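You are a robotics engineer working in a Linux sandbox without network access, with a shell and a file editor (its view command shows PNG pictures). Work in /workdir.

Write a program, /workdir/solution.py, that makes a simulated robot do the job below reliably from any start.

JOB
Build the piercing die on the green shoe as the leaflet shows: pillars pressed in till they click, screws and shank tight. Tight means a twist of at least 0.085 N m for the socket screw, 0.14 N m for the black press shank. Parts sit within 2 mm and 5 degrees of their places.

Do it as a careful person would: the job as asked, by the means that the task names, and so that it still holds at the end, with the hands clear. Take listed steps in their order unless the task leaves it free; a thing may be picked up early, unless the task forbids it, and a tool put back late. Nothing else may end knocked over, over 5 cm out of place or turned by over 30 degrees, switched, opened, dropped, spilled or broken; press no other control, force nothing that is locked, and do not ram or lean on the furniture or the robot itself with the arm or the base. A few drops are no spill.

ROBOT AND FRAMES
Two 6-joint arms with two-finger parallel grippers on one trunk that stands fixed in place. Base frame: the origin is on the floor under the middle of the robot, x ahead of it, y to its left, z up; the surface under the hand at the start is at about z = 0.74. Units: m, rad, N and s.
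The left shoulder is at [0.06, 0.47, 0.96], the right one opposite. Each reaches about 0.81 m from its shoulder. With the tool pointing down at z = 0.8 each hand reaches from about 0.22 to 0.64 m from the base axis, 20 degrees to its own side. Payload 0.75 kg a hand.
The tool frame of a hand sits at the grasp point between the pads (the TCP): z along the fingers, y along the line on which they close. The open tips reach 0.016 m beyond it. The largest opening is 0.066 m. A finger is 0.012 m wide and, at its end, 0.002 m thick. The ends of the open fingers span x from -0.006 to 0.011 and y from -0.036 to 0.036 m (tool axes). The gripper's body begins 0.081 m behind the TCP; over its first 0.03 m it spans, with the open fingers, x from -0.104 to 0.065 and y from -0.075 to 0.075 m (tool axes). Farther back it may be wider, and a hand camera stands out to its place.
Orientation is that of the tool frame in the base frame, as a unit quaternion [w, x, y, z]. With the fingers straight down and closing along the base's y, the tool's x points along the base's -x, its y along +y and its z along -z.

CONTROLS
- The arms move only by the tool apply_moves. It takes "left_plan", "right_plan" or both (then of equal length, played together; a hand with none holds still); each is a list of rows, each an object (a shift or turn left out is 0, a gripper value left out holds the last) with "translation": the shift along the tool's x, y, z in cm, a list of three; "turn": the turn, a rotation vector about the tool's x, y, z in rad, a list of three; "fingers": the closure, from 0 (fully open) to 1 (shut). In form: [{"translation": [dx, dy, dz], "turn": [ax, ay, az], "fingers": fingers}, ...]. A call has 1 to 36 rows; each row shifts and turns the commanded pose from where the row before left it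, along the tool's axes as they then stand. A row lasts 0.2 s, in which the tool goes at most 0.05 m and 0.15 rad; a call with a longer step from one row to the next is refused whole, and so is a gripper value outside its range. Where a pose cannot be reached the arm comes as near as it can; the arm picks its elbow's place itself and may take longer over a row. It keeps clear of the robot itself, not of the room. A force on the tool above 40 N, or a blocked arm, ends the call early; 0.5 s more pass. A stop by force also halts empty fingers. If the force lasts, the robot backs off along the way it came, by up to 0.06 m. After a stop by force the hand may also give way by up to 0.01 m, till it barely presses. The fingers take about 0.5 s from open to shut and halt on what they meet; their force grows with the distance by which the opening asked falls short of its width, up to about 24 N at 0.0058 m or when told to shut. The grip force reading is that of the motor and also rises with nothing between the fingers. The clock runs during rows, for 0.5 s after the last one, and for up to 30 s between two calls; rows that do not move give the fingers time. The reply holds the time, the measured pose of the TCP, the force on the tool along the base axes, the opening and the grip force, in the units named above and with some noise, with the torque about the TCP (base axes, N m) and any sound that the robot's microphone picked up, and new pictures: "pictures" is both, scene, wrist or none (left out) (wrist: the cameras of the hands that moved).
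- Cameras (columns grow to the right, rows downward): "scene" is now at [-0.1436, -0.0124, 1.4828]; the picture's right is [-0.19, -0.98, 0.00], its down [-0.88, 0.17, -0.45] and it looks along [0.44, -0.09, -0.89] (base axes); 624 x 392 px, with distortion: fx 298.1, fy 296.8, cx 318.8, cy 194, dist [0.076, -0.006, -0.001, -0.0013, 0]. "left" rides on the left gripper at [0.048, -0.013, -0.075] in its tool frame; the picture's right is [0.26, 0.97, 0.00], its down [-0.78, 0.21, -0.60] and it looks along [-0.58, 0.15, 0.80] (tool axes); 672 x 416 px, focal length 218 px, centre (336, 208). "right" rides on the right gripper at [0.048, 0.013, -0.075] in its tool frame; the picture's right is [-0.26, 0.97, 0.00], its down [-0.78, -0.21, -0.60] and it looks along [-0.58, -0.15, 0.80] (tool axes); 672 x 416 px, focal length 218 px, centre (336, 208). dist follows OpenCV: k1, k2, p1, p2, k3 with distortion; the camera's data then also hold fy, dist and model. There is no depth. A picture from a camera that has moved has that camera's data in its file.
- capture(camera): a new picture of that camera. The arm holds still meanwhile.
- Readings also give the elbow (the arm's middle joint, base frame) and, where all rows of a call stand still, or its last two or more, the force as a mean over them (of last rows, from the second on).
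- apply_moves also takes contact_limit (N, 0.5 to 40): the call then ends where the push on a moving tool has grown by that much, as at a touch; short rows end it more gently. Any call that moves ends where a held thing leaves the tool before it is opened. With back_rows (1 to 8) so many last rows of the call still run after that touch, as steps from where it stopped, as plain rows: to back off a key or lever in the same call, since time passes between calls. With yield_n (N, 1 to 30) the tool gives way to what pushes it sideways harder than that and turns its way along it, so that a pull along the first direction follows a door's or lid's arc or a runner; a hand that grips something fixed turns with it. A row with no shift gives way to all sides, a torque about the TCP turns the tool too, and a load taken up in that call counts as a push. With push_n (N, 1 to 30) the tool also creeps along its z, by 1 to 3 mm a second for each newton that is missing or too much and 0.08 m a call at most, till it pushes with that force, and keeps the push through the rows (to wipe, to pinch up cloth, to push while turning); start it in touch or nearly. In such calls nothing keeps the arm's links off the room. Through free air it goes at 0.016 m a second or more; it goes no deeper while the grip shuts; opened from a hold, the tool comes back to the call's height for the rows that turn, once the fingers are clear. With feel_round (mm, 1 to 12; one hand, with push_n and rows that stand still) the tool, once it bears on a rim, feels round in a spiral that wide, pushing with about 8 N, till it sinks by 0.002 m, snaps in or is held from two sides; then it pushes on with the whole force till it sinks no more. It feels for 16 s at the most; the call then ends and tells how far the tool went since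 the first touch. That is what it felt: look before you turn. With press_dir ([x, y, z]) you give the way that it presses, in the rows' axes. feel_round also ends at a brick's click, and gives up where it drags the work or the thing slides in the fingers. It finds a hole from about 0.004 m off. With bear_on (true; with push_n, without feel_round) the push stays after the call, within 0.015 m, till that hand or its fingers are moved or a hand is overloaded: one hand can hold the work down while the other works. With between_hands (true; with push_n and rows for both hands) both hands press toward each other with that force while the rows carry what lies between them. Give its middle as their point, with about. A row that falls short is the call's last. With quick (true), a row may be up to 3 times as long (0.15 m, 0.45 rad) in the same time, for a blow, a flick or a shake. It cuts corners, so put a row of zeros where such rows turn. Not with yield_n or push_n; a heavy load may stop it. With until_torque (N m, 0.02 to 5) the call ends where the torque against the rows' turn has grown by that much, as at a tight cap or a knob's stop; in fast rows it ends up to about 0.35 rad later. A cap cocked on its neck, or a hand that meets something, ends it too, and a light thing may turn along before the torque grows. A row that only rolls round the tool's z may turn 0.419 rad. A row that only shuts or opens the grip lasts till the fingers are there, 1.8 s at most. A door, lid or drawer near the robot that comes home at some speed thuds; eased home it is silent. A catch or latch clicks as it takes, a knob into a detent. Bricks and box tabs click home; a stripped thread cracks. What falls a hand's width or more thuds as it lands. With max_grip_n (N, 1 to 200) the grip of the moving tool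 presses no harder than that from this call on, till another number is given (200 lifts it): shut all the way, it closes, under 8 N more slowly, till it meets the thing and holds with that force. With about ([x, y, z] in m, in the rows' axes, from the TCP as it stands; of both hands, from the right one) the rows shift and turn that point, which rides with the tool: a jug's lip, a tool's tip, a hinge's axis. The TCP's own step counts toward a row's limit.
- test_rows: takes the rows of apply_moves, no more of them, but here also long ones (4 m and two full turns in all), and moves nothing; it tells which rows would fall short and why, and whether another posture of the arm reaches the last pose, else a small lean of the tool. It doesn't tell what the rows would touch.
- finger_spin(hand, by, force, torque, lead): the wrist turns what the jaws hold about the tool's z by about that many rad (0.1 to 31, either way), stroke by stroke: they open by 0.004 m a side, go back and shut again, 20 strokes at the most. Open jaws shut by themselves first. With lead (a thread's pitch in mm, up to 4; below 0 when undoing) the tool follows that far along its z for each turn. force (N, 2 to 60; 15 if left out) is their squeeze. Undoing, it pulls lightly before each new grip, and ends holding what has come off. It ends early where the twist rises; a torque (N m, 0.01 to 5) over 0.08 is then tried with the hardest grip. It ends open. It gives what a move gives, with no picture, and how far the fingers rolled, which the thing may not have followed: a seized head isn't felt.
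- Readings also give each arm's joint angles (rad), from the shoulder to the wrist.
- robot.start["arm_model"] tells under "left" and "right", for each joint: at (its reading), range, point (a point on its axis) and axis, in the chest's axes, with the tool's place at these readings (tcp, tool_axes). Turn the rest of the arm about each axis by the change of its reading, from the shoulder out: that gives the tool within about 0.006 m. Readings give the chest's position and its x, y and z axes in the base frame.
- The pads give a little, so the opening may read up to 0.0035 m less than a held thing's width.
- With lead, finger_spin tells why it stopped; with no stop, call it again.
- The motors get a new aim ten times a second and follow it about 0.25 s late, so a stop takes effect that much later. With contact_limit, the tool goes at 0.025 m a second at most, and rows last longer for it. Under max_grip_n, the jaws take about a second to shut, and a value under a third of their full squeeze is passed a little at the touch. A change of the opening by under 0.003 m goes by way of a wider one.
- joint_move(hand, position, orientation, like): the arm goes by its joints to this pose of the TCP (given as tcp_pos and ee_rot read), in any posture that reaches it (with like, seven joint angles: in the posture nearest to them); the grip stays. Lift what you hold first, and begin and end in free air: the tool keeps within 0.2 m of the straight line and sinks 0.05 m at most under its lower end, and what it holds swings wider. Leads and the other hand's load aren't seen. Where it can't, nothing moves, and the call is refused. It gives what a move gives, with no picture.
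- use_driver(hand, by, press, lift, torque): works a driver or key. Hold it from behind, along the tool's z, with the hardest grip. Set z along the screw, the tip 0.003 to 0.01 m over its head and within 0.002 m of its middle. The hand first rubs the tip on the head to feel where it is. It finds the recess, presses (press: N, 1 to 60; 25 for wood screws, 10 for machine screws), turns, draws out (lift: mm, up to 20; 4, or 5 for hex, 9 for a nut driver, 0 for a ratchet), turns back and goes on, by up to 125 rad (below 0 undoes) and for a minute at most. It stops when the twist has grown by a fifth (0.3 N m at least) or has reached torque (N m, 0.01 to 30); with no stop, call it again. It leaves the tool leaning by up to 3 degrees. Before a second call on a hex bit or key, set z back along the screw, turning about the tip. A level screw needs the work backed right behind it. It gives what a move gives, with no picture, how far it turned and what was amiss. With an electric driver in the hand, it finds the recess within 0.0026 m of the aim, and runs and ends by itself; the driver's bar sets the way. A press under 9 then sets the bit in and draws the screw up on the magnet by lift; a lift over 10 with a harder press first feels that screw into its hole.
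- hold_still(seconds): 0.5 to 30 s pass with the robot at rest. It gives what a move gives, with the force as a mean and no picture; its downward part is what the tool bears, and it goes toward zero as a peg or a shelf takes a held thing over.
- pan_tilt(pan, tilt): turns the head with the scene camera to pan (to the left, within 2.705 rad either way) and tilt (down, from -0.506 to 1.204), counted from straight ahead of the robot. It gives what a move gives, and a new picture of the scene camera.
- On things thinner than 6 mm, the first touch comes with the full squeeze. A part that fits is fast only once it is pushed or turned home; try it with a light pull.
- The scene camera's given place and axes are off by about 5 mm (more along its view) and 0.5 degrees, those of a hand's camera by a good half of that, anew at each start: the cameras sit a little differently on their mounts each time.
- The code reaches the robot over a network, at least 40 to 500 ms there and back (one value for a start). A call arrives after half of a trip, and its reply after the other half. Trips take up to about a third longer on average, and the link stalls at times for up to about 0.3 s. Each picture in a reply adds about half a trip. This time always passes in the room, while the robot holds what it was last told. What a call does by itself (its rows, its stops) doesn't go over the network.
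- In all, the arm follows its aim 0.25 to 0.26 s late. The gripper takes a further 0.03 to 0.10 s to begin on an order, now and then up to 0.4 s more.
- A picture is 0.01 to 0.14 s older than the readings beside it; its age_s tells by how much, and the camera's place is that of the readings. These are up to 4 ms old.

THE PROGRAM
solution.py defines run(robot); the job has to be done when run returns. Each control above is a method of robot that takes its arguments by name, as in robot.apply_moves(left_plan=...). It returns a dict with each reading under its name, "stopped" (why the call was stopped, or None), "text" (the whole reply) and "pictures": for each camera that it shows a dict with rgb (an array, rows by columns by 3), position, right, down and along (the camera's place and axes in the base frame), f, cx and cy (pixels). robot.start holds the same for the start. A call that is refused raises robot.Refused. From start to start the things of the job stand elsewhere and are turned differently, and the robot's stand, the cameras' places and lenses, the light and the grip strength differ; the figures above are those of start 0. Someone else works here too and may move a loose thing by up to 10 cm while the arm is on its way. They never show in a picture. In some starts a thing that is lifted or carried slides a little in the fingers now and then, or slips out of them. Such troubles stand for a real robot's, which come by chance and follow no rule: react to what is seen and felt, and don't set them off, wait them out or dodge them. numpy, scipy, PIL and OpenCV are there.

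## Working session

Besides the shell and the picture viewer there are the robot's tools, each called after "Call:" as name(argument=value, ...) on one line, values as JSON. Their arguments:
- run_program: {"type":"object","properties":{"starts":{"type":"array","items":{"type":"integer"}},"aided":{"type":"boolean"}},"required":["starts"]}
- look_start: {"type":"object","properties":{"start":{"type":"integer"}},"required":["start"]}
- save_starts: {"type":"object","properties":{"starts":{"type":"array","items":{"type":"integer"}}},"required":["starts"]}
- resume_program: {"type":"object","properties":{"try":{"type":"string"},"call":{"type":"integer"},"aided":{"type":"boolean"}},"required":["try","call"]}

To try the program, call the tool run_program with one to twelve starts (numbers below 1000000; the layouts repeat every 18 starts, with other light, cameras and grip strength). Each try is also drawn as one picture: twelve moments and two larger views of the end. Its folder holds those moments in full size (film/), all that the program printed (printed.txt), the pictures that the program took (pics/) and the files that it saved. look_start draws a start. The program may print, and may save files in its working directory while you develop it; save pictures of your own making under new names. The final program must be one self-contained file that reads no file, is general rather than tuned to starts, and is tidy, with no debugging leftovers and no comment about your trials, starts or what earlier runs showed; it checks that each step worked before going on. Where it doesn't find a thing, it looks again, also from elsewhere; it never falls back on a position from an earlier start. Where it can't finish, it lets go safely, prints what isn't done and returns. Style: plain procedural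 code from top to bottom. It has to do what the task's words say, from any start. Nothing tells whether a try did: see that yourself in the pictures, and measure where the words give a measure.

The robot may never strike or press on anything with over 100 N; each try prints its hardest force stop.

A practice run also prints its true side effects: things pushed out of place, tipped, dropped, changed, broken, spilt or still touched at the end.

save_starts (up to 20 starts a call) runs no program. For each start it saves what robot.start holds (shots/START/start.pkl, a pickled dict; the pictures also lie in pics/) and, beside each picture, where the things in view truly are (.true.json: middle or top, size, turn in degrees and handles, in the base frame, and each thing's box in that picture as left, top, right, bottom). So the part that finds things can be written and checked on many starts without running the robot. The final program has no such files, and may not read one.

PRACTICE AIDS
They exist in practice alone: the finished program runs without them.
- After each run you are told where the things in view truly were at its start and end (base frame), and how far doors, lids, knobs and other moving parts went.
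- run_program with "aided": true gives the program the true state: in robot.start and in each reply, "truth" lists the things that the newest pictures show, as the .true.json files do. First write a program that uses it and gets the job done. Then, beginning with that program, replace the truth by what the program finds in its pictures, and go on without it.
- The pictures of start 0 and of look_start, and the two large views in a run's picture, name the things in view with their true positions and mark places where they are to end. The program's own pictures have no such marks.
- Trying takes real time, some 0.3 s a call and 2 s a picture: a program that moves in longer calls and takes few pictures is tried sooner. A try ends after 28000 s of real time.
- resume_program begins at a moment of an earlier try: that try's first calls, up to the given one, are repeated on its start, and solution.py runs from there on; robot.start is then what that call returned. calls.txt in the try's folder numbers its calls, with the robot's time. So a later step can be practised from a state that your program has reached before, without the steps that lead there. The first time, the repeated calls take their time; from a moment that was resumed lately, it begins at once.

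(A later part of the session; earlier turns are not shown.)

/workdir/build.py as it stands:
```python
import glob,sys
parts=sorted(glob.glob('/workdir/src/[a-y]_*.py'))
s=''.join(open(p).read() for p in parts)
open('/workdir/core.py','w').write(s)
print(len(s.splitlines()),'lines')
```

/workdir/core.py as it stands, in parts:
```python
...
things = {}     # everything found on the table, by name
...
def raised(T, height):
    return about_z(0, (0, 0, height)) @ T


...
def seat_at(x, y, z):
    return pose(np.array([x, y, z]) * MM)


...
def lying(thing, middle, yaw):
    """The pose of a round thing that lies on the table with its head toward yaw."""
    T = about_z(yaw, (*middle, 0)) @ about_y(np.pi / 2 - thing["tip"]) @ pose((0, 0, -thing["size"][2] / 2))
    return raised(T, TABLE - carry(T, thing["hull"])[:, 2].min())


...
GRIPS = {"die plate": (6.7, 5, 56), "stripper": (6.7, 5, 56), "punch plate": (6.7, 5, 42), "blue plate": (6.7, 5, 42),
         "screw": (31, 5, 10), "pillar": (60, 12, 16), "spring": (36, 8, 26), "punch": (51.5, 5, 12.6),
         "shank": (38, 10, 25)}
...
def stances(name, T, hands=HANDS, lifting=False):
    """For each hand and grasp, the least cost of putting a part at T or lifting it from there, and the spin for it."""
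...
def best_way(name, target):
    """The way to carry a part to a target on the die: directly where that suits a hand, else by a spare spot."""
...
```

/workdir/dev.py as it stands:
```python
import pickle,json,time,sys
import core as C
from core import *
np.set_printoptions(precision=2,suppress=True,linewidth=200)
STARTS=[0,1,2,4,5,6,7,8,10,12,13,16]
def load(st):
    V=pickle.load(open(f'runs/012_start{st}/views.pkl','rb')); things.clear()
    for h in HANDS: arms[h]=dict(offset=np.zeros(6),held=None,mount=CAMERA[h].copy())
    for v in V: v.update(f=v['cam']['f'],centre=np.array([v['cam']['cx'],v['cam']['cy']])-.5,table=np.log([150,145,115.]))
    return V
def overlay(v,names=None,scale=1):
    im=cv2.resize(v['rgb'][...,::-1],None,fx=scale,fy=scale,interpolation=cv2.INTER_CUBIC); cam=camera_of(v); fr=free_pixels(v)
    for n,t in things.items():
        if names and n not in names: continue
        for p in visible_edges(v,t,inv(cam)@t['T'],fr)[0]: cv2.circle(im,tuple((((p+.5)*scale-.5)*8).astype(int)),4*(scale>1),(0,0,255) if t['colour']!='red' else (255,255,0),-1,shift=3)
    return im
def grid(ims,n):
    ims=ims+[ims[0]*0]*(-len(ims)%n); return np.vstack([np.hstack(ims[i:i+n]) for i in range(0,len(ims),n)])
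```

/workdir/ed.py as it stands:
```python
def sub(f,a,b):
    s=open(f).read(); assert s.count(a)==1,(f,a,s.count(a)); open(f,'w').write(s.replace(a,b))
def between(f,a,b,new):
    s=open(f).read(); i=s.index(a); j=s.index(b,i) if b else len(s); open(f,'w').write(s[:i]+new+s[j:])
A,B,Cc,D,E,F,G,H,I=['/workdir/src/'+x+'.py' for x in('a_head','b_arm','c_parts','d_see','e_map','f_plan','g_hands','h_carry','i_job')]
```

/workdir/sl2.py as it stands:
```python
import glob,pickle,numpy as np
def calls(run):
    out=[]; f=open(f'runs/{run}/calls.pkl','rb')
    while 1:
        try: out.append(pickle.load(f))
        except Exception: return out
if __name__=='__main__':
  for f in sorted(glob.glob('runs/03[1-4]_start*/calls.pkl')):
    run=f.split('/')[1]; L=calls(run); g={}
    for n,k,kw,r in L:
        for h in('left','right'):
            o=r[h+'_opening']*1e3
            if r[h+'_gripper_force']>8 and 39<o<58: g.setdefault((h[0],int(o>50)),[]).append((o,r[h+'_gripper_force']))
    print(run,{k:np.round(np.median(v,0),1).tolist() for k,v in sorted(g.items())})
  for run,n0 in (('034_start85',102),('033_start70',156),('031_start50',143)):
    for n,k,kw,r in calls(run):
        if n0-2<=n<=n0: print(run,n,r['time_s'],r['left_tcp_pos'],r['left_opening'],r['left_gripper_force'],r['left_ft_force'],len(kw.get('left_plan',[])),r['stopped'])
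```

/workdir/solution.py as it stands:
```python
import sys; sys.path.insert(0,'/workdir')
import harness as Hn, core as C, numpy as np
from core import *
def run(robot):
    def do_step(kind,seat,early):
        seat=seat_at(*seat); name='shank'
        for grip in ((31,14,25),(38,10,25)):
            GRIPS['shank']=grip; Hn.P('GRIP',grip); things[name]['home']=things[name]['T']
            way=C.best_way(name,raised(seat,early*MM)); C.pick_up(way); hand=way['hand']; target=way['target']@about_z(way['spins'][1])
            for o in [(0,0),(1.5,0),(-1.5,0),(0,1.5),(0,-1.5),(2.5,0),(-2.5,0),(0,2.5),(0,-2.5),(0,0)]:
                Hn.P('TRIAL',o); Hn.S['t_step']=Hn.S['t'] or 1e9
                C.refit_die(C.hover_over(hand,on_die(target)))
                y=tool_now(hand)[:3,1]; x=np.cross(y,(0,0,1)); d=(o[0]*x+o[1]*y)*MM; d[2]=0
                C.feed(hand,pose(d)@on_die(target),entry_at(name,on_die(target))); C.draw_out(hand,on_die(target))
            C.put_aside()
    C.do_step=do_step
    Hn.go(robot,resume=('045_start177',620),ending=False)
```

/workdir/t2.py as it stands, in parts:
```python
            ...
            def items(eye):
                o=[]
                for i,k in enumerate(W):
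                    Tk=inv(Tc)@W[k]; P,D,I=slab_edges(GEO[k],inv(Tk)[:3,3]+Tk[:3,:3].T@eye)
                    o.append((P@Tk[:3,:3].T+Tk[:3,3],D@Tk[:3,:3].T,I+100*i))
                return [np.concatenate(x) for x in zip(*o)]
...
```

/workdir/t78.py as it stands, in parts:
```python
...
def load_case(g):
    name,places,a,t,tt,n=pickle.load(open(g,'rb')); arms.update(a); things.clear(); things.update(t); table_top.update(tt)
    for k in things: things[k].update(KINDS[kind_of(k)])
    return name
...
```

```bash
cd /workdir && cat src/h_carry.py
```

```text
# ---------------------------------------------------------------- carrying a part

def holds(hand, name):
    return abs(arms[hand]["opening"] - (GRIPS[kind_of(name)][2] - 1) * MM) < 0.003


def withdraw(hand, opening, step):
    """Open the fingers and step back."""
    stay(hand, relax=True)
    arms[hand]["held"] = None
    move(hand, tool_now(hand) @ step, 0.4, touching=True, fingers=opening)
    reset_command(hand, tool_now(hand))


def draw_out(hand, S):
    """Lift the held part clear of its place S; where it binds, stir it loose."""
    name = arms[hand]["held"]
    clear, line, stops = S[2, 3] + entry_at(name, S) + 0.01, tool_now(hand), 0
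    for _ in range(9):
        before = things[name]["T"][2, 3]
        if before > clear:
            return
        if stops > 1:
            break
        step = min(clear + 0.008 - before, 0.025)
        stops += move(hand, raised(line, tool_now(hand)[2, 3] + step - line[2, 3]), 0.35, touching=True)["cut"]
        if things[name]["T"][2, 3] < before + 0.3 * step:
            reset_command(hand, tool_now(hand))
            stops += stir(hand, things[name]["T"], 0.001, -0.005, 1)["cut"]
    withdraw(hand, opening_for(name), stand_off(name))
    raise Missing(name + " does not come free")


def pick_up(way):
    """Look at a part from close by, take it and lift it clear."""
    name, hand, thing = way["name"], way["hand"], things[way["name"]]
    park(but=hand)
    thing["T"] = thing["T"] @ about_z(way["spins"][0])
    travel(hand, thing["T"] @ way["grasp"] @ stand_off(name), opening_for(name))
    if not refit(look(hand), thing, spread_of(3, 0.7, 0.3, 2, thing["T"])):
        raise Missing(name + " is no longer where it was")
    G = thing["T"] @ way["grasp"]
    settle(hand, G @ stand_off(name), 3 * MM)
    move(hand, G, 0.4, relax=True)
    if settle(hand, G, 1 * MM) < 4 * MM:
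        stay(hand, fingers=0)
    if not holds(hand, name):
        withdraw(hand, opening_for(name), stand_off(name))
        raise Missing(name + " did not come between the fingers")
    arms[hand].update(held=name, grip=inv(tool_now(hand)) @ thing["T"])
    draw_out(hand, thing["T"])
    refit_held(look(hand))


def drag_out(name):
    """Drag a part that no hand can pick up into the open."""
    thing, back = things[name], pose((0, 0, -0.06))
    shift, hand, hold, opening = drag_plan(name)
    park(but=hand)
    travel(hand, thing["T"] @ hold @ back, opening)
    if not refit(look(hand), thing, spread_of(3, 0.7, 0.3, 2, thing["T"])):
        raise Missing(name + " is no longer where it was")
    T = thing["T"] @ hold
    settle(hand, T @ back, 3 * MM)
    move(hand, T, 0.4, relax=True)
    if opening:
        settle(hand, T, 1 * MM)
        stay(hand, fingers=0)
    else:
        dip(hand, 0.008)
    follow({hand: straight(hand, *[raised(P, 0.001 if opening else -0.006) for P in (T, pose(shift) @ T)], 0.25)},
           touching=True)
    withdraw(hand, opening, back)
    thing["T"] = pose(shift) @ thing["T"]


def seen_sunk(hand, S):
    """Whether a picture shows the held part upright, and as low against the die as its place S."""
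    view = look(hand)
    refit_held(view)
    T = things[arms[hand]["held"]]["T"]
    lifted = fit(view, die(), spread_of(1, 2, 0.25, 0.3))["T"][2, 3] - TABLE
    return -0.004 < T[2, 3] - S[2, 3] - lifted < 0.0018 and T[2, 2] > np.cos(4 * DEG)


def feed(hand, S, entry):
    """Lower the held part to S, stirring it wherever it catches. Returns how high above S it stays."""
    name, grip = arms[hand]["held"], arms[hand]["grip"]
    thing, slender = things[name], kind_of(name) in SLENDER
    loose = kind_of(name) == "punch"        # its point has play in the first hole, and has a second one to find

    def height():
        return thing["T"][2, 3] - S[2, 3]

    move(hand, raised(S, entry + 0.004) @ inv(grip), 0.3)
    gap, out = max(height() - entry, 0), S[:2, 3] - SHOULDER[hand][:2]
    swing = out * gap * (SHOULDER[hand][2] - thing["T"][2, 3]) / (out @ out)      # a dip swings the hand inward
    trim(hand, pose((*swing, 0)) @ S)
    dip(hand, max(height() - entry, 0) + 0.003)
    if 0 < entry < 0.006:       # too shallow for the joints to tell whether the part is in
        for _ in range(2):
            stir(hand, S, 0.002, 0.0025)
            if seen_sunk(hand, S):
                return 0.0
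        return entry
    caught, stirs, line = height() > entry - 0.002, 0, None
    while height() > 0.0012 and not thing.get("clicked"):
        if stirs >= (2 if slender or height() > entry - 0.003 else 4) + (not caught):
            break
        if caught:
            stirs += 1
            reach = 0.001 + stirs * (0.0005 if slender else 0.001)
            if loose and height() < entry / 2:
                stir(hand, S, reach + 0.0005, 0.0025, 2 + stirs, guided=True)
            else:
                press = 0.0025 + 0.0015 * stirs * (line is not None)
                stir(hand, thing["T"] if height() < entry - 0.003 else S, reach, press, 1 + stirs + (not slender))
        before = height()
        if before < -0.001:
            break
        if before < entry - 0.005:
            if line is None:
                line = S @ inv(grip) if loose else tool_now(hand)
            step = min(before + 0.002, 0.008 if slender else 0.012)
            move(hand, raised(line, tool_now(hand)[2, 3] - step - line[2, 3]), 0.25, touching=True)
        else:
            step = min(before + 0.002, 0.004)
            dip(hand, step)
        caught = before - height() < 0.4 * min(step, before)
        if before - height() >= 0.005:
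            stirs = 0
    return height()


def press_home(hand):
    """Press the held pillar until it clicks. If it seems to sink far, it is only giving way in the fingers."""
    thing = things[arms[hand]["held"]]
    lowest = thing["T"][2, 3] - 0.006
    for depth in (0.008, 0.012, 0.016, 0.02, 0.02):
        if thing.get("clicked") or thing["T"][2, 3] < lowest:
            break
        dip(hand, depth)
        if depth > 0.015 and not thing.get("clicked"):
            stir(hand, thing["T"], 0.002, 0.012, 2)
    return thing.get("clicked", False)


def hover_over(hand, S):
    """Hold the part above its place S, wherever it now sits in the fingers. Returns a view from there."""
    name = arms[hand]["held"]
    for _ in range(3):
        hover = raised(S, entry_at(name, S) + 0.02) @ inv(arms[hand]["grip"])
        if strain(hand, hover) + crowding(*hand_points(hand, hover, arms[hand]["opening"]), [name]) > BLOCKED:
            break
        travel(hand, hover)
        view = look(hand)
        if refit_held(view):
            return view
    raise Trouble(name + " has turned too far in the fingers")


def seen_on_die(hand, name, target):
    """Measure a part that was put at a target on the die: from above and, where that leaves doubt, from the side.

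    From above, a punch that stands on the stripper looks like one that is in. Returns whether the part was seen."""
    thing = things[name]

    def seen_in(view):
        refit_die(view)
        thing["T"] = on_die(target)
        return refit(view, thing, spread_of(0.7, 4, 1, 1, thing["T"]))

    if kind_of(name) != "punch" and seen_in(look(hand)) and abs(off_seat(name, target)) < 0.0025:
        return True
    return seen_in(side_view(hand, carry(on_die(target), (0, 0, thing["size"][2]))))


def set_down(hand, target, seated):
    """Put the held part at a target, given on the die or on the table, let go and see where it is."""
    name = arms[hand]["held"]
    thing, must_click = things[name], seated and kind_of(name) == "pillar"
    slack = 0.008 if seated and kind_of(name) == "screw" else 0.003     # a screw slides down the rest of its hole

    def place():
        return on_die(target) if seated else target

    for aside in np.array([0, 1, -1, 0, 2, -2]) * (1.3 if "sections" in thing else 2) * MM:
        if seated and "sections" not in thing:      # a plate hides the die from above: look past it first
            travel(hand, pose((-0.08, 0, entry_at(name, place()) + 0.032)) @ place() @ inv(arms[hand]["grip"]))
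            find_die(hand)
        view = hover_over(hand, place())
        if seated and "sections" in thing:
            refit_die(view)
        aim = pose(aside * np.cross(tool_now(hand)[:3, 1], (0, 0, 1))) @ place()
        height = feed(hand, aim, entry_at(name, place()))
        if thing.get("clicked") or -0.004 < height < slack and (not must_click or press_home(hand)):
            break
        draw_out(hand, place())
        slack += 0.0007     # the joints may misjudge a height by a few millimetres
        if seated and kind_of(name) == "screw":     # it hardly shows against the stripper: look at it over the table
            travel(hand, pose(0.22 * (SHOULDER[hand] - place()[:3, 3]) * [1, 1, 0]) @ tool_now(hand))
            refit_held(look(hand))
    else:
        raise Trouble(name + " does not go in")
    withdraw(hand, opening_for(name), stand_off(name))
    thing["T"] = place()
    if not (seen_on_die(hand, name, target) if seated else refit(look(hand), thing, spread_of(2, 0.7, 1, 1, target))):
        raise Missing(name + " is not seen where it was put")


def put_aside():
    """Set down what a hand still holds: on its old place in the rack or on its rest, else on a spare spot."""
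    for hand, arm in arms.items():
        if arm["held"]:
            name, here, home = arm["held"], {(hand, 0): (0, 0)}, things[arm["held"]].get("home")
            way = dict(transfer(name, here, {} if home is None else stances(name, home, [hand])), target=home)
            if way["cost"] > 14:
                way = min(way, detour(name, here), key=lambda way: way["cost"])
            if way["cost"] == np.inf:
                raise Trouble("there is no place for " + name)
            set_down(hand, way["target"] @ about_z(way["spins"][1]), False)


def look_for(name, places, again):
    """Find a part anew: at the places where it may have stayed, else anywhere on the table."""
    views, thing = survey(again), things.pop(name)
    twins = [other for other in things.values() if (other["size"][:2] == thing["size"][:2]).all()]

    def unclaimed(found):
        return [(T, score) for T, score in found
                if all(distance(twin, centre_of(dict(thing, T=T))) > 0.003 for twin in twins)]

    def poses(views):
        found = unclaimed(locate(views, thing, T, spread_of(3, 3, 2, 3, T), 5) for T in places)
        if top_score(found) < LIKELY and "sections" in thing:
            found += unclaimed(candidates(sifted(views, thing["colour"]), kind_of(name), "upright", TABLE))
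        for apart in (True, False) if "sections" in thing else (False,):
            if top_score(found) < SURE:
                found += unclaimed(fallen_poses(views, thing, apart))
        return found

    try:
        relocate_die(views)
        thing["T"] = seek(views, name, poses)
    finally:
        things[name] = thing


def off_seat(name, seat):
    """How far a part is above its seat on the die; infinite where it is not over that seat."""
    error = inv(on_die(seat)) @ things[name]["T"]
    askew = 0 if "sections" in things[name] else abs(error[1, 0])
    if np.hypot(*error[:2, 3]) > 0.0035 or error[2, 2] < np.cos(3.5 * DEG) or askew > 0.04 or error[2, 3] < -0.004:
        return np.inf
    if kind_of(name) == "pillar":
        return 0 if things[name].get("clicked") else np.inf
    return error[2, 3]


def best_way(name, target):
    """The way to carry a part to a target on the die: directly where that suits a hand, else by a spare spot."""
    here = stances(name, things[name]["T"], lifting=True)
    goal = None if target is None else stances(name, on_die(target))
    way = dict(transfer(name, here, goal or {}), target=target, seated=True)
    if way["cost"] > 14:
        other = detour(name, here, goal)
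        if other["cost"] + 6 < way["cost"]:
            way = dict(other, seated=False)
    return way


def bring(name, seat=None, early=0.0, finish=None):
    """Bring a part to its seat on the die, letting go of it early above that, and finish it there.

    With no seat, bring it to a spare spot."""
    places, lost = [things[name]["T"]], 0
    for _ in range(9):
        try:
            if lost:
                look_for(name, places, lost - 1)
                lost = 0
            put_aside()
            if seat is not None and off_seat(name, seat) < 0.003 + early * bool(finish):
                return finish(name, seat, early) if finish else None
            way = best_way(name, None if seat is None else raised(seat, early))
            if way["cost"] == np.inf:
                drag_out(name)
                raise Missing(name + " had to be dragged into the open")
            target = way["target"] @ about_z(way["spins"][1])
            places = [things[name]["T"], on_die(target) if way["seated"] else target]
            pick_up(way)
            set_down(way["hand"], target, way["seated"])
            if seat is None:
                return None
        except Trouble as trouble:
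            print(trouble)
            lost += bool(lost) or isinstance(trouble, Missing)
    raise Trouble(name + " could not be put in its place")
```

```bash
cd /workdir && cat src/f_plan.py && cat t78.py && cat t81.py && cat lost.py
```

```text
# ---------------------------------------------------------------- planning

BLOCKED = 100
SLENDER = ("screw", "punch")     # held by a thin head, they swivel between the pads under a small side force
# Height of the grip above the part's foot, its depth between the pads and the part's width there, in mm.
GRIPS = {"die plate": (6.7, 5, 56), "stripper": (6.7, 5, 56), "punch plate": (6.7, 5, 42), "blue plate": (6.7, 5, 42),
         "screw": (31, 5, 10), "pillar": (60, 12, 16), "spring": (36, 8, 26), "punch": (51.5, 5, 12.6),
         "shank": (38, 10, 25)}


def box_points(low, high, step):
    axes = [np.linspace(a, b, (b - a) // step + 2) for a, b in zip(low, high)]
    grid = np.stack(np.meshgrid(*axes), -1).reshape(-1, 3)
    return grid[((grid == low) | (grid == high)).any(1)] * MM


BODY = np.vstack([box_points((-17, -75, -104), (17, 75, -81), 10), box_points((32, -30, -102), (70, 30, -66), 10),
                  box_points((-106, -36, -150), (-50, 36, -98), 14), box_points((-35, -35, -235), (35, 35, -100), 24)])
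WEDGE = np.array([(x, y, 16 - back) for back in range(0, 89, 6) for y in (0, min(2 + 0.42 * back, 26))
                  for x in np.linspace(max(-5 - 0.33 * back, -27), min(8 + 0.27 * back, 27), 5)]) * MM
SLEEVE = np.array([(0, 0, -40), (30, 0, -20), (-30, 0, -20), (0, 30, -20), (0, -30, -20)]) * MM


def hand_points(hand, T, opening):
    """Points on the hand and the forearm, and the room that each of them should be given."""
    finger = WEDGE + [0, opening / 2, 0]
    points = np.vstack([BODY, finger, finger * [1, -1, 1]])
    forearm = SHOULDER[hand] + np.linspace(0.65, 1, 9)[:, None, None] * wrist_of(hand, T) + SLEEVE
    room = np.clip(0.002 + 0.2 * (0.016 - points[:, 2]), 0, 0.016)
    return np.vstack([carry(T, points), *forearm]), np.r_[room, np.full(45, 0.016)]


def body_points(thing):
    x, y, z = (thing["size"] / MM * [0.5, 0.5, 1]).round().astype(int)
    return box_points((-x, -y, 0), (x, y, z), 12)


def crowding(points, room, ignore=()):
    """A cost for how little of their room the table and the things on it leave these points."""
    gaps = [points[:, 2] - TABLE]
    low, high = points.min(0) - room.max(), points.max(0) + room.max()
    for name, thing in things.items():
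        corners = carry(thing["T"], thing["hull"])
        if name not in ignore and (corners.min(0) < high).all() and (corners.max(0) > low).all():
            near = points[:, 2] - room < corners[:, 2].max()
            gaps.append(room.copy())
            gaps[-1][near] = distance(thing, points[near])
    shares = np.clip((gaps / room).min(1), -1, 1)
    return (8 * (1 - shares) ** 2 + BLOCKED * (gaps < 0.35 * room - 0.0015).any(1)).sum()


def grasp_pose(point, yaw, lean, depth):
    """The tool's pose with a point in the middle of the pads, at a depth behind their tips."""
    return tool_pose(point, yaw, lean) @ pose((-0.0015, 0, depth - 0.016))


def grasps(name):
    """The tool's poses in a part's frame for holding it, each with a cost."""
    height, depth, width = np.array(GRIPS[kind_of(name)]) * MM
    for arm in arms.values():
        if arm["held"] == name:
            return [(inv(arm["grip"]), 0)]
    if "sections" not in things[name]:
        return [(grasp_pose((0, 0, height + (0.1 * abs(lean) + shallow) * MM), 0, lean * DEG, depth),
                 (lean / 20) ** 2 + 3 * shallow) for shallow in (0, 2, 3.5) for lean in range(-15, 31, 5)]
    found = []
    for lean in np.arange(-140, 141, 5) * DEG:
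        cost = min((lean / 0.7) ** 2, 3)
        found.append((grasp_pose((0, 0, height), 0, lean, depth), cost))
        if abs(lean) > 0.6:
            over_table = (width / 2 - 0.0013 - 0.0065 * abs(np.cos(lean))) / abs(np.sin(lean))
            if over_table < depth:
                found.append((grasp_pose((0, 0, height), 0, lean, over_table), cost + 4))
    return found


def opening_for(name):
    return min(OPEN, (GRIPS[kind_of(name)][2] + 16) * MM)


def stand_off(name):
    """The tool's step back from a grasp that takes the fingers clear of the part."""
    return pose((0, 0, GRIPS[kind_of(name)][0] * MM - things[name]["size"][2] - 0.04))


def entry_at(name, T):
    """How far a part at T has to rise to come free of all holes and pins."""
    feet = carry(T, [(x, y, 0) for x, y, _ in things[name].get("holes", [(0, 0, 0)])])
    rises = np.arange(0.0005, 0.1, 0.0005)
    points = feet + rises[:, None, None] * [0, 0, 1]
    others = [other for key, other in things.items() if key not in (name, "handle", "leaflet")]
    inside = [(distance(other, points) < 0).any(1) for other in others]
    return rises[np.any(inside, 0)].max(initial=0)


def stances(name, T, hands=HANDS, lifting=False):
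    """For each hand and grasp, the least cost of putting a part at T or lifting it from there, and the spin for it."""
    back, rise, opening, found = stand_off(name), entry_at(name, T) + 0.02, opening_for(name), {}
    for hand in hands:
        spins = np.arange(0, 2 * np.pi, np.pi / 12 if "sections" in things[name] else np.pi)
        if "sections" in things[name] and abs(T[2, 2]) > 0.9:
            spins = np.sign(T[2, 2]) * (bearing(hand, T[:3, 3]) - heading(T)) + np.arange(48) * np.pi / 24
        spun = np.array([T @ about_z(spin) for spin in spins])
        for number, (grasp, cost) in enumerate(grasps(name)):
            tools = zip(spins, spun @ grasp)
            options = [(max(strain(hand, P) for P in (G, G @ back, raised(G, rise))), spin, G)
                       for spin, G in tools if G[2, 2] < -0.3 and strain(hand, G) < 12]
            best = BLOCKED
            for awkward, spin, G in sorted(options, key=lambda option: option[0]):
                overload = max(sum(moments(hand, inverse(hand, G), things[name]["mass"])) - EASY_LIFT, 0)
                total = awkward = awkward + (50 if lifting else 5) * overload ** 2
                for P in (G, G @ back, raised(G, rise)):
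                    if total < best:
                        total = max(total, awkward + crowding(*hand_points(hand, P, opening), [name]))
                if total < best:
                    best, found[hand, number] = total, (total + cost / 2, spin)
    return found


def transfer(name, here, there):
    """The cheapest way to carry a part between two places, from the stances at both."""
    ways = [dict(cost=here[key][0] + there[key][0], hand=key[0], number=key[1], spins=(here[key][1], there[key][1]))
            for key in here if key in there]
    way = min(ways, key=lambda way: way["cost"], default=dict(cost=np.inf, number=0))
    return dict(way, name=name, grasp=grasps(name)[way["number"]][0])


def spare_spot(name, hand):
    """The freest place on the table within a hand's easy reach, away from the shoe's lane."""
    middle = things["shoe"]["T"][1, 3]
    spots = np.array([(x, middle + y, TABLE + 0.005)
                      for x in np.arange(0.24, 0.6, 0.01) for y in np.arange(-0.46, 0.46, 0.01)])
    gaps = np.min([distance(thing, spots) for key, thing in things.items() if key != name], 0)
    gaps -= things[name]["size"][0] / 2
    reach = np.hypot(*(spots - SHOULDER[hand])[:, :2].T)
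    merit = np.minimum(gaps, 0.07) - 0.3 * np.maximum(abs(reach - 0.38) - 0.08, 0) - 0.02 * abs(reach - 0.38)
    merit -= 0.5 * np.maximum(0.22 - abs(spots[:, 1] - middle), 0)
    return next(spots[index, :2] for index in np.argsort(-merit) if on_table(spots[index], 0.05))


def detour(name, here, goal=None):
    """The cheapest way to set a part down on a spare spot, counting the way on from there to its goal."""
    thing, best = things[name], dict(cost=np.inf)
    spots = {hand: spare_spot(name, hand) for hand in {key[0] for key in here}}
    for hand, spot in spots.items():
        if "sections" in thing:
            rests = [(lying(thing, spot, yaw), 5) for yaw in np.arange(12) * np.pi / 6]
            rests[:0] = [] if kind_of(name) == "punch" else [(pose((*spot, TABLE)), 0)]
        else:
            rests = [(about_z(yaw, (*spot, TABLE)), 0) for yaw in np.arange(4) * np.pi / 4]
        for T, cost in rests:
            if cost < best["cost"]:
                there = stances(name, T, [hand])
                way = transfer(name, here, there)
                way["cost"] += cost + (0 if goal is None else transfer(name, there, goal)["cost"])
                best = min(best, dict(way, target=T), key=lambda way: way["cost"])
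    return best


def ways_out(name):
    """Shifts along the table that bring a hemmed-in part into the open and within reach, the best first."""
    thing, others = things[name], [other for key, other in things.items() if key != name]
    body = carry(thing["T"], thing["hull"] if "sections" in thing else body_points(thing))

    def gaps(points):
        return np.array([distance(other, points).min() for other in others])

    if body[:, 2].min() > TABLE + 0.006 or gaps(centre_of(thing)).min() < 0:
        return []
    ways, least, shadow = [], np.minimum(gaps(body), 0) - 0.004, body * [1, 1, 0] + [0, 0, TABLE + 0.005]
    for yaw in heading(thing["T"]) + np.arange(48) * np.pi / 24:
        for length in np.arange(0.01, 0.2, 0.015):
            shift = length * about_z(yaw)[:3, 0]
            end, room = centre_of(thing) + shift, min(gaps(shadow + shift).min(), 0.05)
            if (gaps(body + shift) < least).any():
                break
            if length > 0.03 and on_table(end, 0.05):
                reach = min(np.hypot(*(end - shoulder)[:2]) for shoulder in SHOULDER.values())
                ways.append((0.15 * abs(length - 0.06) + 0.2 * max(reach - 0.54, 0) - room, room, shift))
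    ways.sort(key=lambda way: way[0])
    return (shift for _, room, shift in ways[:25] if room > 0.02 or stances(name, pose(shift) @ thing["T"]))


def drag_plan(name):
    """Shift, hand, tool pose and opening for dragging a part: a round one by its ends, a plate by bearing on it."""
    thing, point = things[name], centre_of(things[name])
    if "sections" in thing:
        yaws = np.arctan2(thing["T"][1, 2], thing["T"][0, 2]) + np.array([-0.5, 0.5]) * np.pi
        opening, depth = OPEN, min(point[2] - TABLE - 0.006, 0.005)
    else:
        yaws, opening, depth = np.arange(16) * np.pi / 8, 0, 0
        point = point + [0, 0, thing["size"][2] / 2 / thing["T"][2, 2]]
    for shift in ways_out(name) if thing["size"][2] < OPEN else []:
        options = [(BLOCKED, None, None)]
        for hand, yaw, lean in itertools.product(HANDS, yaws, range(-50, 51, 10)):
            T = grasp_pose(point + 0.002 * shift / np.linalg.norm(shift), yaw, lean * DEG, depth)
            poses = [T, T @ pose((0, 0, -0.06)), pose(shift / 2) @ T, pose(shift) @ T]
            cost = max(strain(hand, P) for P in poses) + (lean / 25) ** 2
            if cost < 16:
                options.append((cost + max(crowding(*hand_points(hand, P, opening), [name]) for P in poses), hand, T))
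        _, hand, T = min(options, key=lambda option: option[0])
        if hand:
            return shift, hand, inv(thing["T"]) @ T, opening
    raise Missing("no hand can get at " + name)


def route(hand, T):
    """Joint readings up from here and across to a pose above T, by the lowest way that is clear; and that pose."""
    start, arm, best = tool_now(hand), arms[hand], (np.inf,)
    share = np.linspace(0, 1, 17)[:, None]
    for extra in (0, 0.02, 0.04, 0.06, 0.08, 0.11, 0.14, 0.18):
        height = max(start[2, 3], T[2, 3]) + extra
        A, B = raised(start, height - start[2, 3]), raised(T, height - T[2, 3])
        for bend in (0, 0.5):
            across = (1 - share) * inverse(hand, A) + share * inverse(hand, B)
            across = np.clip(across + bend * np.sin(np.pi * share) * [0, -0.5, 1, 0, -0.5, 0], JOINT_LOW, JOINT_HIGH)
            cost = 8 * extra + bend
            for q in across:
                if cost < best[0]:
                    tool = forward(hand, q + arm["offset"])[0]
                    points = hand_points(hand, tool, arm["opening"])[0]
                    if arm["held"]:
                        points = np.vstack([points, carry(tool @ arm["grip"], body_points(things[arm["held"]]))])
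                    cost += crowding(points, np.full(len(points), 0.028), [arm["held"]]) / 2
            if cost < best[0]:
                best = cost, A, across, B
    _, A, across, B = best
    return straight(hand, start, A) + paced(across), B


"""states in which no hand could get at a part"""
import glob,re,os
from dev import *
def cases():
    for f in sorted(glob.glob('runs/0[34]*_start*/out.txt')):
        L=open(f).read().split('\n')
        for i,l in enumerate(L):
            if l.startswith('no hand can get'):
                m=re.match(r'\s*(\d+).*look_for',L[i+1]); g=f[:-7]+f'lost_{m.group(1)}.pkl' if m else ''
                if os.path.exists(g): yield g
                break
def load_case(g):
    name,places,a,t,tt,n=pickle.load(open(g,'rb')); arms.update(a); things.clear(); things.update(t); table_top.update(tt)
    for k in things: things[k].update(KINDS[kind_of(k)])
    return name
def draw(name,extra=()):
    im=np.full((400,400,3),255,np.uint8); c=centre_of(things[name])
    px=lambda P:(200-(np.asarray(P)[...,[1,0]]-c[[1,0]])*800).astype(np.int32)
    cv2.polylines(im,[px(table_top['rim'])],True,(0,120,120))
    for k,t in things.items(): cv2.polylines(im,[cv2.convexHull(px(carry(t['T'],t['hull'])))],True,(0,0,255) if k==name else (90,90,90))
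    for P in extra: cv2.polylines(im,[px(P)],False,(255,0,0),2)
    return im
if __name__=='__main__':
    ims=[]
    for g in cases():
        name=load_case(g); T=things[name]['T']; s=stances(name,T,lifting=True)
        print(g,name,np.round(centre_of(things[name])*1e3),'tilt %.0f'%(np.arccos(T[2,2])/DEG),len(s),min([v[0] for v in s.values()],default=None))
        im=draw(name); cv2.putText(im,g[5:17]+' '+name,(5,15),0,.5,0); ims.append(im)
    cv2.imwrite('v/a.png',grid(ims,4))
from t78 import *
for g in cases():
    name=load_case(g); t0=time.time()
    try: s,h,hold,o=drag_plan(name)
    except Trouble as e: print(g,e,len(list(ways_out(name)))); continue
    T=things[name]['T']@hold; T1=pose(s)@things[name]['T']
    if name in PLATES: T1=about_z(heading(T1),(*T1[:2,3],TABLE))
    st=stances(name,T1,lifting=True)
    print(g[5:17],name,s*1e3,h,T[:3,2],'then',min([v[0] for v in st.values()],default=None),'%.1fs'%(time.time()-t0))
"""offline test of look_for on logged losses"""
import glob,sys,os,copy
from dev import *
from sl2 import calls
TRUE={'blue plate':'pressure plate','punch':'piercing punch'}
def load_lost(f):
    run=f.split('/')[1]; name,places,a,t,tt,n=pickle.load(open(f,'rb'))
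    arms.update(a); things.clear(); things.update(t); table_top.update(tt)
    for k in things: things[k].update(KINDS[kind_of(k)])
    ns=sorted(int(os.path.basename(g)[:-4]) for g in glob.glob(f'runs/{run}/views/*.pkl')); ns=[k for k in ns if k>n][:24]
    if len(ns)<24: return None
    V=[]
    for k in ns:
        v=pickle.load(open(f'runs/{run}/views/{k}.pkl','rb'))[0]; v['rgb']=cv2.imdecode(v['rgb'],1); V.append(v)
    kind=TRUE.get(kind_of(name),kind_of(name)); tr={}
    for k,_,_,r in calls(run):
        if k in ns:
            for x in r.get('truth',[]):
                if kind in x['name']: tr[x['name'],tuple(np.round(x['centre'],2))]=x
    others=[centre_of(th) for k,th in things.items() if k!=name and kind_of(k)==kind_of(name)]
    tr=[x for x in tr.values() if all(np.linalg.norm(o-x['centre'])>.012 for o in others)]
    return name,places,V,tr
if __name__=='__main__':
    of=C.fallen_poses; seen=[]
    def ff(*a): r=of(*a); seen.append(sorted([round(float(s),2) for T,s in r])[::-1]); return r
    C.fallen_poses=ff
    fs=[f for a in sys.argv[1:] for f in sorted(glob.glob(f'runs/{a}.pkl'))]
    for f in fs:
        L=load_lost(f)
        if not L: continue
        name,places,V,tr=L; C.survey=lambda again:V; C.close_views=lambda p:[]; t0=time.time()
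        try: C.look_for(name,places,0); c=centre_of(things[name]); o='err %s tilt %.0f yaw %.0f'%(np.round(min([(c-x['centre'])*1e3 for x in tr],key=np.linalg.norm,default=c*1e3)),np.arccos(things[name]['T'][2,2])/DEG,heading(things[name]['T'])/DEG)
        except Trouble as e: o=str(e)
        print(f[5:-4],name,[(np.round(np.array(x['centre'])*1e3).astype(int).tolist(),x.get('tilt_deg',x.get('tilt')),x.get('turn_deg',x.get('yaw'))) for x in tr][:2],o,seen,'%.0fs'%(time.time()-t0),flush=True); seen.clear()
```

```bash
cd /workdir && cat src/i_job.py
```

```text
# ---------------------------------------------------------------- screwing

# Pitch and depth of the grip on the head (mm), and the twist to be read at the wrist (N m), friction included.
THREADS = {"screw": (1.0, 4, 0.21), "shank": (1.5, 12, 0.26)}
STROKE = 2.6


def roll(hand, angle, **options):
    """Turn the last joint alone, to an angle counted the way that tightens."""
    q, end = arms[hand]["q"], -SIDE[hand] * angle
    angles = np.linspace(q[5], end, int(abs(end - q[5]) / 0.4) + 2)[1:]
    return follow({hand: [np.r_[q[:5], a] for a in angles]}, touching=True, **options)


def rolled(hand):
    return -SIDE[hand] * arms[hand]["q"][5]


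def centre_on(hand, point, slack):
    """Bring the middle between the fingertips to a point, or up to slack below it."""
    for _ in range(4):
        tips = carry(tool_now(hand), (0, 0, 0.016))
        shift = point - tips
        shift[2] -= np.clip(shift[2], 0, slack)
        if shift[2] < -0.0025:
            dip(hand, -shift[2] - 0.0015)
        elif np.hypot(*shift[:2]) > 0.0009 or abs(shift[2]) > 0.0005:
            follow({hand: [elbow_step(hand, tips, shift)]}, touching=True)
        else:
            break


def tighten(hand, name, head, tight):
    """Turn on in small steps until the twist is reached, or until the head stands fast and its corners part the pads.

    The pads' middle is kept over the head, which would otherwise work its way out of them.
    Returns the twist, or None if the head is still loose at the end of the stroke."""
    stay(hand, fingers=0)
    twists, narrowest = [0.0], arms[hand]["opening"]
    while holds(hand, name) and rolled(hand) < STROKE:
        pads, along = carry(tool_now(hand), (0.002, 0, 0.016)), tool_now(hand)[:3, 0]
        q = wrist_step(hand, pads, along * (along @ (head - pads))) - [0, 0, 0, 0, 0, 0.22 * SIDE[hand]]
        twists.append(follow({hand: [q]}, touching=True)[hand + "_wrist_torque"][2])
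        narrowest = min(narrowest, arms[hand]["opening"])
        if min(twists[-2:]) >= tight or arms[hand]["opening"] > narrowest + 0.3 * MM and max(twists[-3:]) > 0.15:
            return max(twists[-3:])
    return None


def screw_down(name, seat, length):
    """Turn a part that stands in its thread down by the thread's length. Tighten it twice, with a weak grip more."""
    thing, (pitch, depth, tight) = things[name], THREADS[kind_of(name)]
    opening, lead = (GRIPS[kind_of(name)][2] + 12) * MM, pitch * MM / (2 * np.pi)

    def tips(height):
        return carry(on_die(seat), (0, 0, thing["size"][2] - depth * MM + height))

    def upright(hand, height):
        return tool_pose(tips(height + 0.016), bearing(hand, tips(0)) + STROKE, 0)

    hand = min(HANDS, key=lambda hand: np.linalg.norm(wrist_of(hand, upright(hand, 0))))
    to_go, twists, firm = length / lead, [], False
    park(but=hand)
    for attempt in range(4):
        travel(hand, upright(hand, length + depth * MM + 0.02), opening)
        find_die(hand)
        move(hand, upright(hand, length * (not attempt) + 0.002), 0.3)
        while to_go > -25:
            running = to_go > 3.5 and not attempt
            height = to_go * lead * running
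            centre_on(hand, tips(height), max(height - 0.001, 0))
            start, back = rolled(hand), -STROKE
            if running:
                roll(hand, min(STROKE, start + to_go - 2), fingers=0)
            elif twist_now := tighten(hand, name, tips(0), tight):
                twists.append(twist_now)
                firm = len(twists) >= (2 if max(twists) >= tight else 4)
                back += (rolled(hand) + STROKE - 0.45) % (np.pi / 3)       # a fresh grip, on the head's flats
            if firm or not holds(hand, name):
                break
            to_go -= rolled(hand) - start
            if not running:     # a tight head draws the hand aside, where a finger would catch on it
                stay(hand, fingers=opening)
                centre_on(hand, tips(0), 0)
            roll(hand, back, fingers=opening)
        withdraw(hand, opening, stand_off(name))
        if firm:
            return
        if to_go <= -25:
            break
    raise (Trouble if seen_on_die(hand, name, seat) else Missing)(name + " does not get tight")


# ---------------------------------------------------------------- sliding the die

WORK_X = 0.345      # with the shoe this near, a hand can stand upright over each of its threads
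SHARES = np.linspace(0, 1, 7)


def loose_parts():
    return [name for name in SMALL_PARTS if "seat" not in things[name]]


def lane(start, end):
    """Points that the shoe passes through between two shifts."""
    body = carry(things["shoe"]["T"], body_points(things["shoe"]))
    return np.vstack([body + shift for shift in np.linspace(start, end, 11)])


def work_shift():
    """The shift that brings the shoe into good reach of both arms, with a free way there and straight back."""
    x, y = things["shoe"]["T"][:2, 3]

    def cost(shift):
        points = np.vstack([lane(0, shift), lane(shift, shift * (0.1, 1, 0))]) + [0, 0, 0.016]
        tight = crowding(points, np.full(len(points), 0.015), loose_parts() + ["shoe", "dowel 1", "dowel 2"])
        return tight + 30 * max(abs(y + shift[1]) - 0.04, 0) + 10 * abs(shift[1])

    return min((np.array([WORK_X - x, aside, 0]) for aside in np.linspace(-0.025, 0.025, 11)), key=cost)


def handhold(hand, point, depth, opening, shift):
    """The tool's pose at a point of the die that suits a hand best along the die's way and keeps it to its side."""
    touched = loose_parts() + ["shoe", "dowel 1", "dowel 2"]
    moving = touched + [name for name, thing in things.items() if "seat" in thing]
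    S = things["shoe"]["T"]

    def cost(T):
        aside = (SIDE[hand] * (carry(T, BODY) - S[:3, 3])[:, 1]).min()
        poses = [pose(share * shift) @ T for share in SHARES]
        return (max(strain(hand, P) + crowding(*hand_points(hand, P, opening), moving) for P in poses)
                + crowding(*hand_points(hand, T, opening), touched) + 8 * (1 + T[2, 2]) + 2000 * max(0.022 - aside, 0))

    return inv(S) @ min((grasp_pose(carry(S, np.array(point) * MM), -SIDE[hand] * yaw * DEG, lean * DEG, depth)
                         for yaw in range(30, 91, 10) for lean in range(20, 61, 5)), key=cost)


def slide_die(handholds, shift, gap):
    """Move both hands by a shift, the die following them after a gap; then see where it has got to.

    The die's drag and the joints' friction may add up to a stop on force; a few of these are ridden out."""
    starts, length = {hand: on_die(T) for hand, T in handholds.items()}, np.linalg.norm(shift)
    done, stops = 0.0, 0
    while done < 1 and stops < 6 and (gap or min(arm["opening"] for arm in arms.values()) > 0.003):
        shares = np.unique(np.minimum(done + np.arange(1, 16) * 0.003 / length, 1))
        lifts = np.clip(0.4 * (shares * length - gap), 0, 0.5 * gap)     # a pushing finger would bear down on the die
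        paths = {hand: [inverse(hand, raised(pose(share * shift) @ T, lift)) for share, lift in zip(shares, lifts)]
                 for hand, T in starts.items()}
        done = shares[-1]
        if follow(paths, touching=True)["cut"]:
            done = min((tool_now(hand) - T)[:3, 3] @ shift for hand, T in starts.items()) / length ** 2
            stops += 1
    moved = np.mean([(tool_now(hand) - T)[:3, 3] for hand, T in starts.items()], 0)
    move_die(pose(moved * max(1 - gap / np.linalg.norm(moved), 0)) @ things["shoe"]["T"])
    for hand in HANDS:
        withdraw(hand, 0 if gap else 0.026, pose((0, 0, -0.06)))
    views = [view_in(stay(hand, fingers=OPEN, pictures="wrist"), hand) for hand in HANDS]
    if not all([refit_die(view, 4, 2) for view in views]):
        relocate_die(survey(0))


def dowel_holds(shift):
    return {hand: handhold(hand, (x, y, 36), 0.005, 0.026, shift) for hand, (x, y) in zip(HANDS, DOWELS)}


def in_the_way(shift):
    """The loose parts that the shoe or the hands would come near while drawing it."""
    hands = np.vstack([hand_points(hand, pose(share * shift) @ on_die(T), 0.026)[0]
                       for hand, T in dowel_holds(shift).items() for share in SHARES])
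    start, passed, found = lane(0, 0 * shift), lane(0, shift), []
    for name in loose_parts():
        gap, gap_now, from_hands = (distance(things[name], points).min() for points in (passed, start, hands))
        if gap < 0.015 or gap < min(0.03, gap_now - 0.003) or from_hands < 0.012:
            found.append(name)
    return sorted(found, key=lambda name: -things[name]["size"][2])


def take_dowel(hand, T):
    """Grip a dowel with the tool at T on the die. Returns whether the fingers have it."""
    travel(hand, on_die(T) @ pose((0, 0, -0.045)), 0.026)
    find_die(hand, 2.5, 1)
    move(hand, on_die(T), 0.4, relax=True)
    if settle(hand, on_die(T), 1.5 * MM) < 5 * MM:
        stay(hand, fingers=0)
    return 0.003 < arms[hand]["opening"] < 0.008


def draw_near():
    """Clear the shoe's lane and draw the shoe toward the robot by its two dowels."""
    shift = work_shift()
    goal = things["shoe"]["T"][:3, 3] + shift
    for _ in range(9):
        blocking = in_the_way(shift)
        if blocking:
            bring(blocking[0])
            continue
        handholds = dowel_holds(shift)
        if all([take_dowel(hand, T) for hand, T in handholds.items()]):
            slide_die(handholds, shift, 0)
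        else:
            for hand in HANDS:
                withdraw(hand, 0.026, pose((0, 0, -0.06)))
        shift = goal - things["shoe"]["T"][:3, 3]
        if np.linalg.norm(shift) < 0.015:
            return
    raise Trouble("the shoe could not be drawn near")


def push_back(home):
    """Push the die straight back to where the shoe stood, with the shut fingers against its near face."""
    for _ in range(4):
        park()
        length = (home - things["shoe"]["T"])[0, 3]
        if length < 0.025:
            break
        shift = np.array([length + 0.003, 0, 0])
        handholds = {hand: handhold(hand, (-80 * SIDE[hand], -62, 12), 0, 0, shift) for hand in HANDS}
        for hand, T in handholds.items():
            travel(hand, on_die(T) @ pose((0, 0, -0.03)), 0)
            move(hand, on_die(T), 0.4, relax=True)
            settle(hand, on_die(T), 2 * MM)
        slide_die(handholds, shift, 0.01)
    if np.linalg.norm((home - things["shoe"]["T"])[:3, 3]) > 0.045:
        raise Trouble("the die does not go back to its place")


# ---------------------------------------------------------------- the job

# The leaflet's steps: the kind of part, its seat on the shoe, and how far above that the fingers let go of it (mm).
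STEPS = ([("die plate", (0, 0, 22), 0), ("stripper", (0, 0, 33), 0)]
         + [("screw", (x, y, 15), 6) for x, y in SCREW_HOLES]
         + [("pillar", (x, y, 5.5), 0) for x, y in PILLAR_HOLES[::-1]]
         + [("spring", (x, y, 26), 0) for x, y in PILLAR_HOLES]
         + [("punch plate", (0, 0, 72), 0)]
         + [("punch", (x, y, 38), 0.5) for x, y in PUNCH_HOLES[::-1]]
         + [("blue plate", (0, 0, 92), 0), ("shank", (0, 0, 92.5), 5)])


def start_up(robot):
    """Begin with an empty map and both hands parked."""
    link["robot"] = robot
    things.clear()
    add_thing("base", pose((-0.006, 0, TABLE)))
    for hand in HANDS:
        arms[hand] = dict(offset=np.zeros(6), mount=CAMERA[hand], held=None)
    for hand in sorted(HANDS, key=lambda hand: -SIDE[hand] * robot.start[hand + "_tcp_pos"][1]):
        reset_command(hand, PARK[hand])


def map_everything():
    """Calibrate the arms and find all things, with fresh pictures from other places for what is not seen."""
    stages = [map_shoe, map_table, map_plates, map_rack, map_block, map_small_parts]
    for again in range(4):
        views = survey(again)
        try:
            while stages:
                stages[0](views)
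                stages.pop(0)
            return
        except Trouble as trouble:
            print(trouble)
    raise Trouble("not everything was found")


def do_step(kind, seat, early):
    """Put the handiest part of a kind on its seat, and screw it down if it has a thread."""
    seat, early = seat_at(*seat), early * MM
    names = [name for name, thing in things.items() if kind_of(name) == kind and "seat" not in thing]
    if len(names) > 1:
        goal = stances(names[0], on_die(raised(seat, early)))
        names.sort(key=lambda name: transfer(name, stances(name, things[name]["T"]), goal)["cost"])
    bring(names[0], seat, early, screw_down if kind in THREADS else None)
    join_die(names[0], seat)


def let_go():
    """Set down whatever is still held: in a good place or, failing that, right below."""
    try:
        put_aside()
    except Trouble:
        for hand, arm in arms.items():
            if arm["held"]:
                foot = things[arm["held"]]["T"][2, 3]
                move(hand, raised(tool_now(hand), TABLE - foot), 0.3, touching=True, contact_limit=15)
                withdraw(hand, opening_for(arm["held"]), stand_off(arm["held"]))


def run(robot):
    """Map the table, draw the shoe near, build the die on it, push it back and take the hands away."""
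    steps, home = list(STEPS), None
    try:
        start_up(robot)
        map_everything()
        home = things["shoe"]["T"]
        draw_near()
        while steps:
            do_step(*steps[0])
            steps.pop(0)
    except Exception as trouble:
        print(f"Stopped: {trouble}. Not done: {', '.join(step[0] for step in steps)}.")
    for ending in (let_go, lambda: home is None or push_back(home), park):
        try:
            ending()
        except Exception as trouble:
            print(f"Not done: {trouble}.")
    if not steps:
        print("The die is built.")
```

```bash
cd /workdir && cat > e22.py <<'EOF'
from ed import *
sub(F,'"shank": (38, 10, 25)}','"shank": (31, 14, 25)}')
sub(H,'return -0.004 < T[2, 3] - S[2, 3] - lifted < 0.0018 and','return -0.003 < T[2, 3] - S[2, 3] - lifted < 0.003 and')
EOF
python e22.py && python build.py && awk 'length>120' core.py; cat > t82.py <<'EOF'
from t78 import *
import copy
g='runs/045_start181/lost_721.pkl'
name=load_case(g); print(name, things[name]['T'][:3,3])
for gr in ((38,10,25),(31,14,25)):
    C.GRIPS['shank']=gr
    for spot in ((0.4,0.25),(0.4,-0.25),(0.3,-0.35),(0.5,0.35)):
        out=[]
        for yaw in np.arange(6)*np.pi/3:
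            T=lying(things[name],spot,yaw); things[name]['T']=T
            st=stances(name,T,lifting=True)
            w=best_way(name,raised(seat_at(0,0,92.5),.005))
            out.append((round(min([v[0] for v in st.values()],default=99),1),round(w['cost'],1),w['seated']))
        print(gr,spot,out,flush=True)
EOF
timeout 500 python t82.py
```

```text
2142 lines
shank [0.35 0.   0.84]
(38, 10, 25) (0.4, 0.25) [(99, inf, True), (99, inf, True), (99, inf, True), (99, inf, True), (99, inf, True), (99, inf, True)]
(38, 10, 25) (0.4, -0.25) [(99, inf, True), (99, inf, True), (99, inf, True), (99, inf, True), (99, inf, True), (99, inf, True)]
(38, 10, 25) (0.3, -0.35) [(99, inf, True), (99, inf, True), (99, inf, True), (99, inf, True), (99, inf, True), (99, inf, True)]
(38, 10, 25) (0.5, 0.35) [(99, inf, True), (99, inf, True), (99, inf, True), (np.float64(1.6), np.float64(9.7), True), (np.float64(4.5), np.float64(7.4), True), (99, inf, True)]
(31, 14, 25) (0.4, 0.25) [(99, inf, True), (99, inf, True), (99, inf, True), (99, inf, True), (99, inf, True), (99, inf, True)]
(31, 14, 25) (0.4, -0.25) [(99, inf, True), (99, inf, True), (99, inf, True), (99, inf, True), (99, inf, True), (99, inf, True)]
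(31, 14, 25) (0.3, -0.35) [(99, inf, True), (99, inf, True), (99, inf, True), (99, inf, True), (99, inf, True), (99, inf, True)]
(31, 14, 25) (0.5, 0.35) [(np.float64(9.6), np.float64(26.9), False), (99, inf, True), (99, inf, True), (np.float64(5.4), np.float64(12.9), True), (np.float64(5.7), np.float64(9.4), True), (99, inf, True)]
```

```bash
cd /workdir && cat > t82.py <<'EOF'
from t78 import *
import copy
g='runs/045_start181/lost_721.pkl'
name=load_case(g); print([(k,np.round(t['T'][:2,3],2).tolist()) for k,t in things.items() if 'seat' not in t])
for k in list(things):
    if 'seat' not in things[k] and k not in ('shank','shoe','base'): things.pop(k)
for gr in ((38,10,25),(31,14,25)):
    C.GRIPS['shank']=gr
    for spot in ((0.4,0.25),(0.4,-0.25),(0.3,-0.35),(0.55,0.15),(0.25,0.1)):
        out=[]
        for yaw in np.arange(6)*np.pi/3:
            T=lying(things[name],spot,yaw); things[name]['T']=T
            st=stances(name,T,lifting=True)
            w=best_way(name,raised(seat_at(0,0,92.5),.005))
            out.append('%.0f/%.0f%s'%(min([v[0] for v in st.values()],default=99),w['cost'],'s' if w['seated'] else 'd'))
        print(gr,spot,out,flush=True)
EOF
timeout 500 python t82.py
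```

```text
[('base', [-0.01, 0.0]), ('leaflet', [0.69, 0.07]), ('short rest', [0.36, 0.26]), ('long rest', [0.36, -0.29]), ('rack', [0.57, 0.27]), ('block', [0.57, -0.21]), ('post', [0.6, -0.31]), ('key', [0.6, -0.31]), ('handle', [0.6, -0.31]), ('shank', [0.35, 0.0])]
(38, 10, 25) (0.4, 0.25) ['2/6s', '2/5s', '2/12s', '2/10s', '2/7s', '2/7s']
(38, 10, 25) (0.4, -0.25) ['2/6s', '2/7s', '2/7s', '2/11s', '2/10s', '2/5s']Traceback (most recent call last):
  File "/workdir/t82.py", line 14, in <module>
    w=best_way(name,raised(seat_at(0,0,92.5),.005))
  File "/workdir/core.py", line 1801, in best_way
    other = detour(name, here, goal)
  File "/workdir/core.py", line 1227, in detour
    spots = {hand: spare_spot(name, hand) for hand in {key[0] for key in here}}
                   ~~~~~~~~~~^^^^^^^^^^^^
  File "/workdir/core.py", line 1221, in spare_spot
    return next(spots[index, :2] for index in np.argsort(-merit) if on_table(spots[index], 0.05))
  File "/workdir/core.py", line 1221, in <genexpr>
    return next(spots[index, :2] for index in np.argsort(-merit) if on_table(spots[index], 0.05))
                                                                    ~~~~~~~~^^^^^^^^^^^^^^^^^^^^
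  File "/workdir/core.py", line 799, in on_table
    along, behind, _ = carry(inv(things["leaflet"]["T"]), (*point[:2], TABLE))
                                 ~~~~~~^^^^^^^^^^^
KeyError: 'leaflet'
```

```bash
cd /workdir && sed -i "s/('shank','shoe','base')/('shank','shoe','base','leaflet')/" t82.py && timeout 500 python t82.py
```

```text
[('base', [-0.01, 0.0]), ('leaflet', [0.69, 0.07]), ('short rest', [0.36, 0.26]), ('long rest', [0.36, -0.29]), ('rack', [0.57, 0.27]), ('block', [0.57, -0.21]), ('post', [0.6, -0.31]), ('key', [0.6, -0.31]), ('handle', [0.6, -0.31]), ('shank', [0.35, 0.0])]
(38, 10, 25) (0.4, 0.25) ['2/6s', '2/5s', '2/12s', '2/10s', '2/7s', '2/7s']
(38, 10, 25) (0.4, -0.25) ['2/6s', '2/7s', '2/7s', '2/11s', '2/10s', '2/5s']
(38, 10, 25) (0.3, -0.35) ['2/5s', '2/5s', '3/8s', '2/14d', '2/17s', '3/5s']
(38, 10, 25) (0.55, 0.15) ['3/15d', '3/15d', '2/7s', '2/7s', '3/15d', '3/15d']
(38, 10, 25) (0.25, 0.1) ['4/16d', '5/6s', '13/28d', '99/infs', '8/21d', '4/16d']
(31, 14, 25) (0.4, 0.25) ['4/8s', '4/7s', '5/14s', '5/13s', '5/9s', '4/8s']
(31, 14, 25) (0.4, -0.25) ['4/8s', '4/8s', '5/9s', '5/14s', '5/12s', '4/7s']
(31, 14, 25) (0.3, -0.35) ['4/7s', '4/7s', '5/10s', '5/22d', '5/18s', '4/7s']
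(31, 14, 25) (0.55, 0.15) ['5/22d', '7/23d', '5/9s', '5/9s', '7/24d', '5/22d']
(31, 14, 25) (0.25, 0.1) ['99/infs', '6/9s', '99/infs', '99/infs', '10/27d', '8/25d']
```

```bash
cd /workdir && cp core.py v/core_049.py && cp stub.py solution.py && cat stub.py
```

```text
import sys; sys.path.insert(0,'/workdir')
import harness
def run(robot): harness.go(robot)
```

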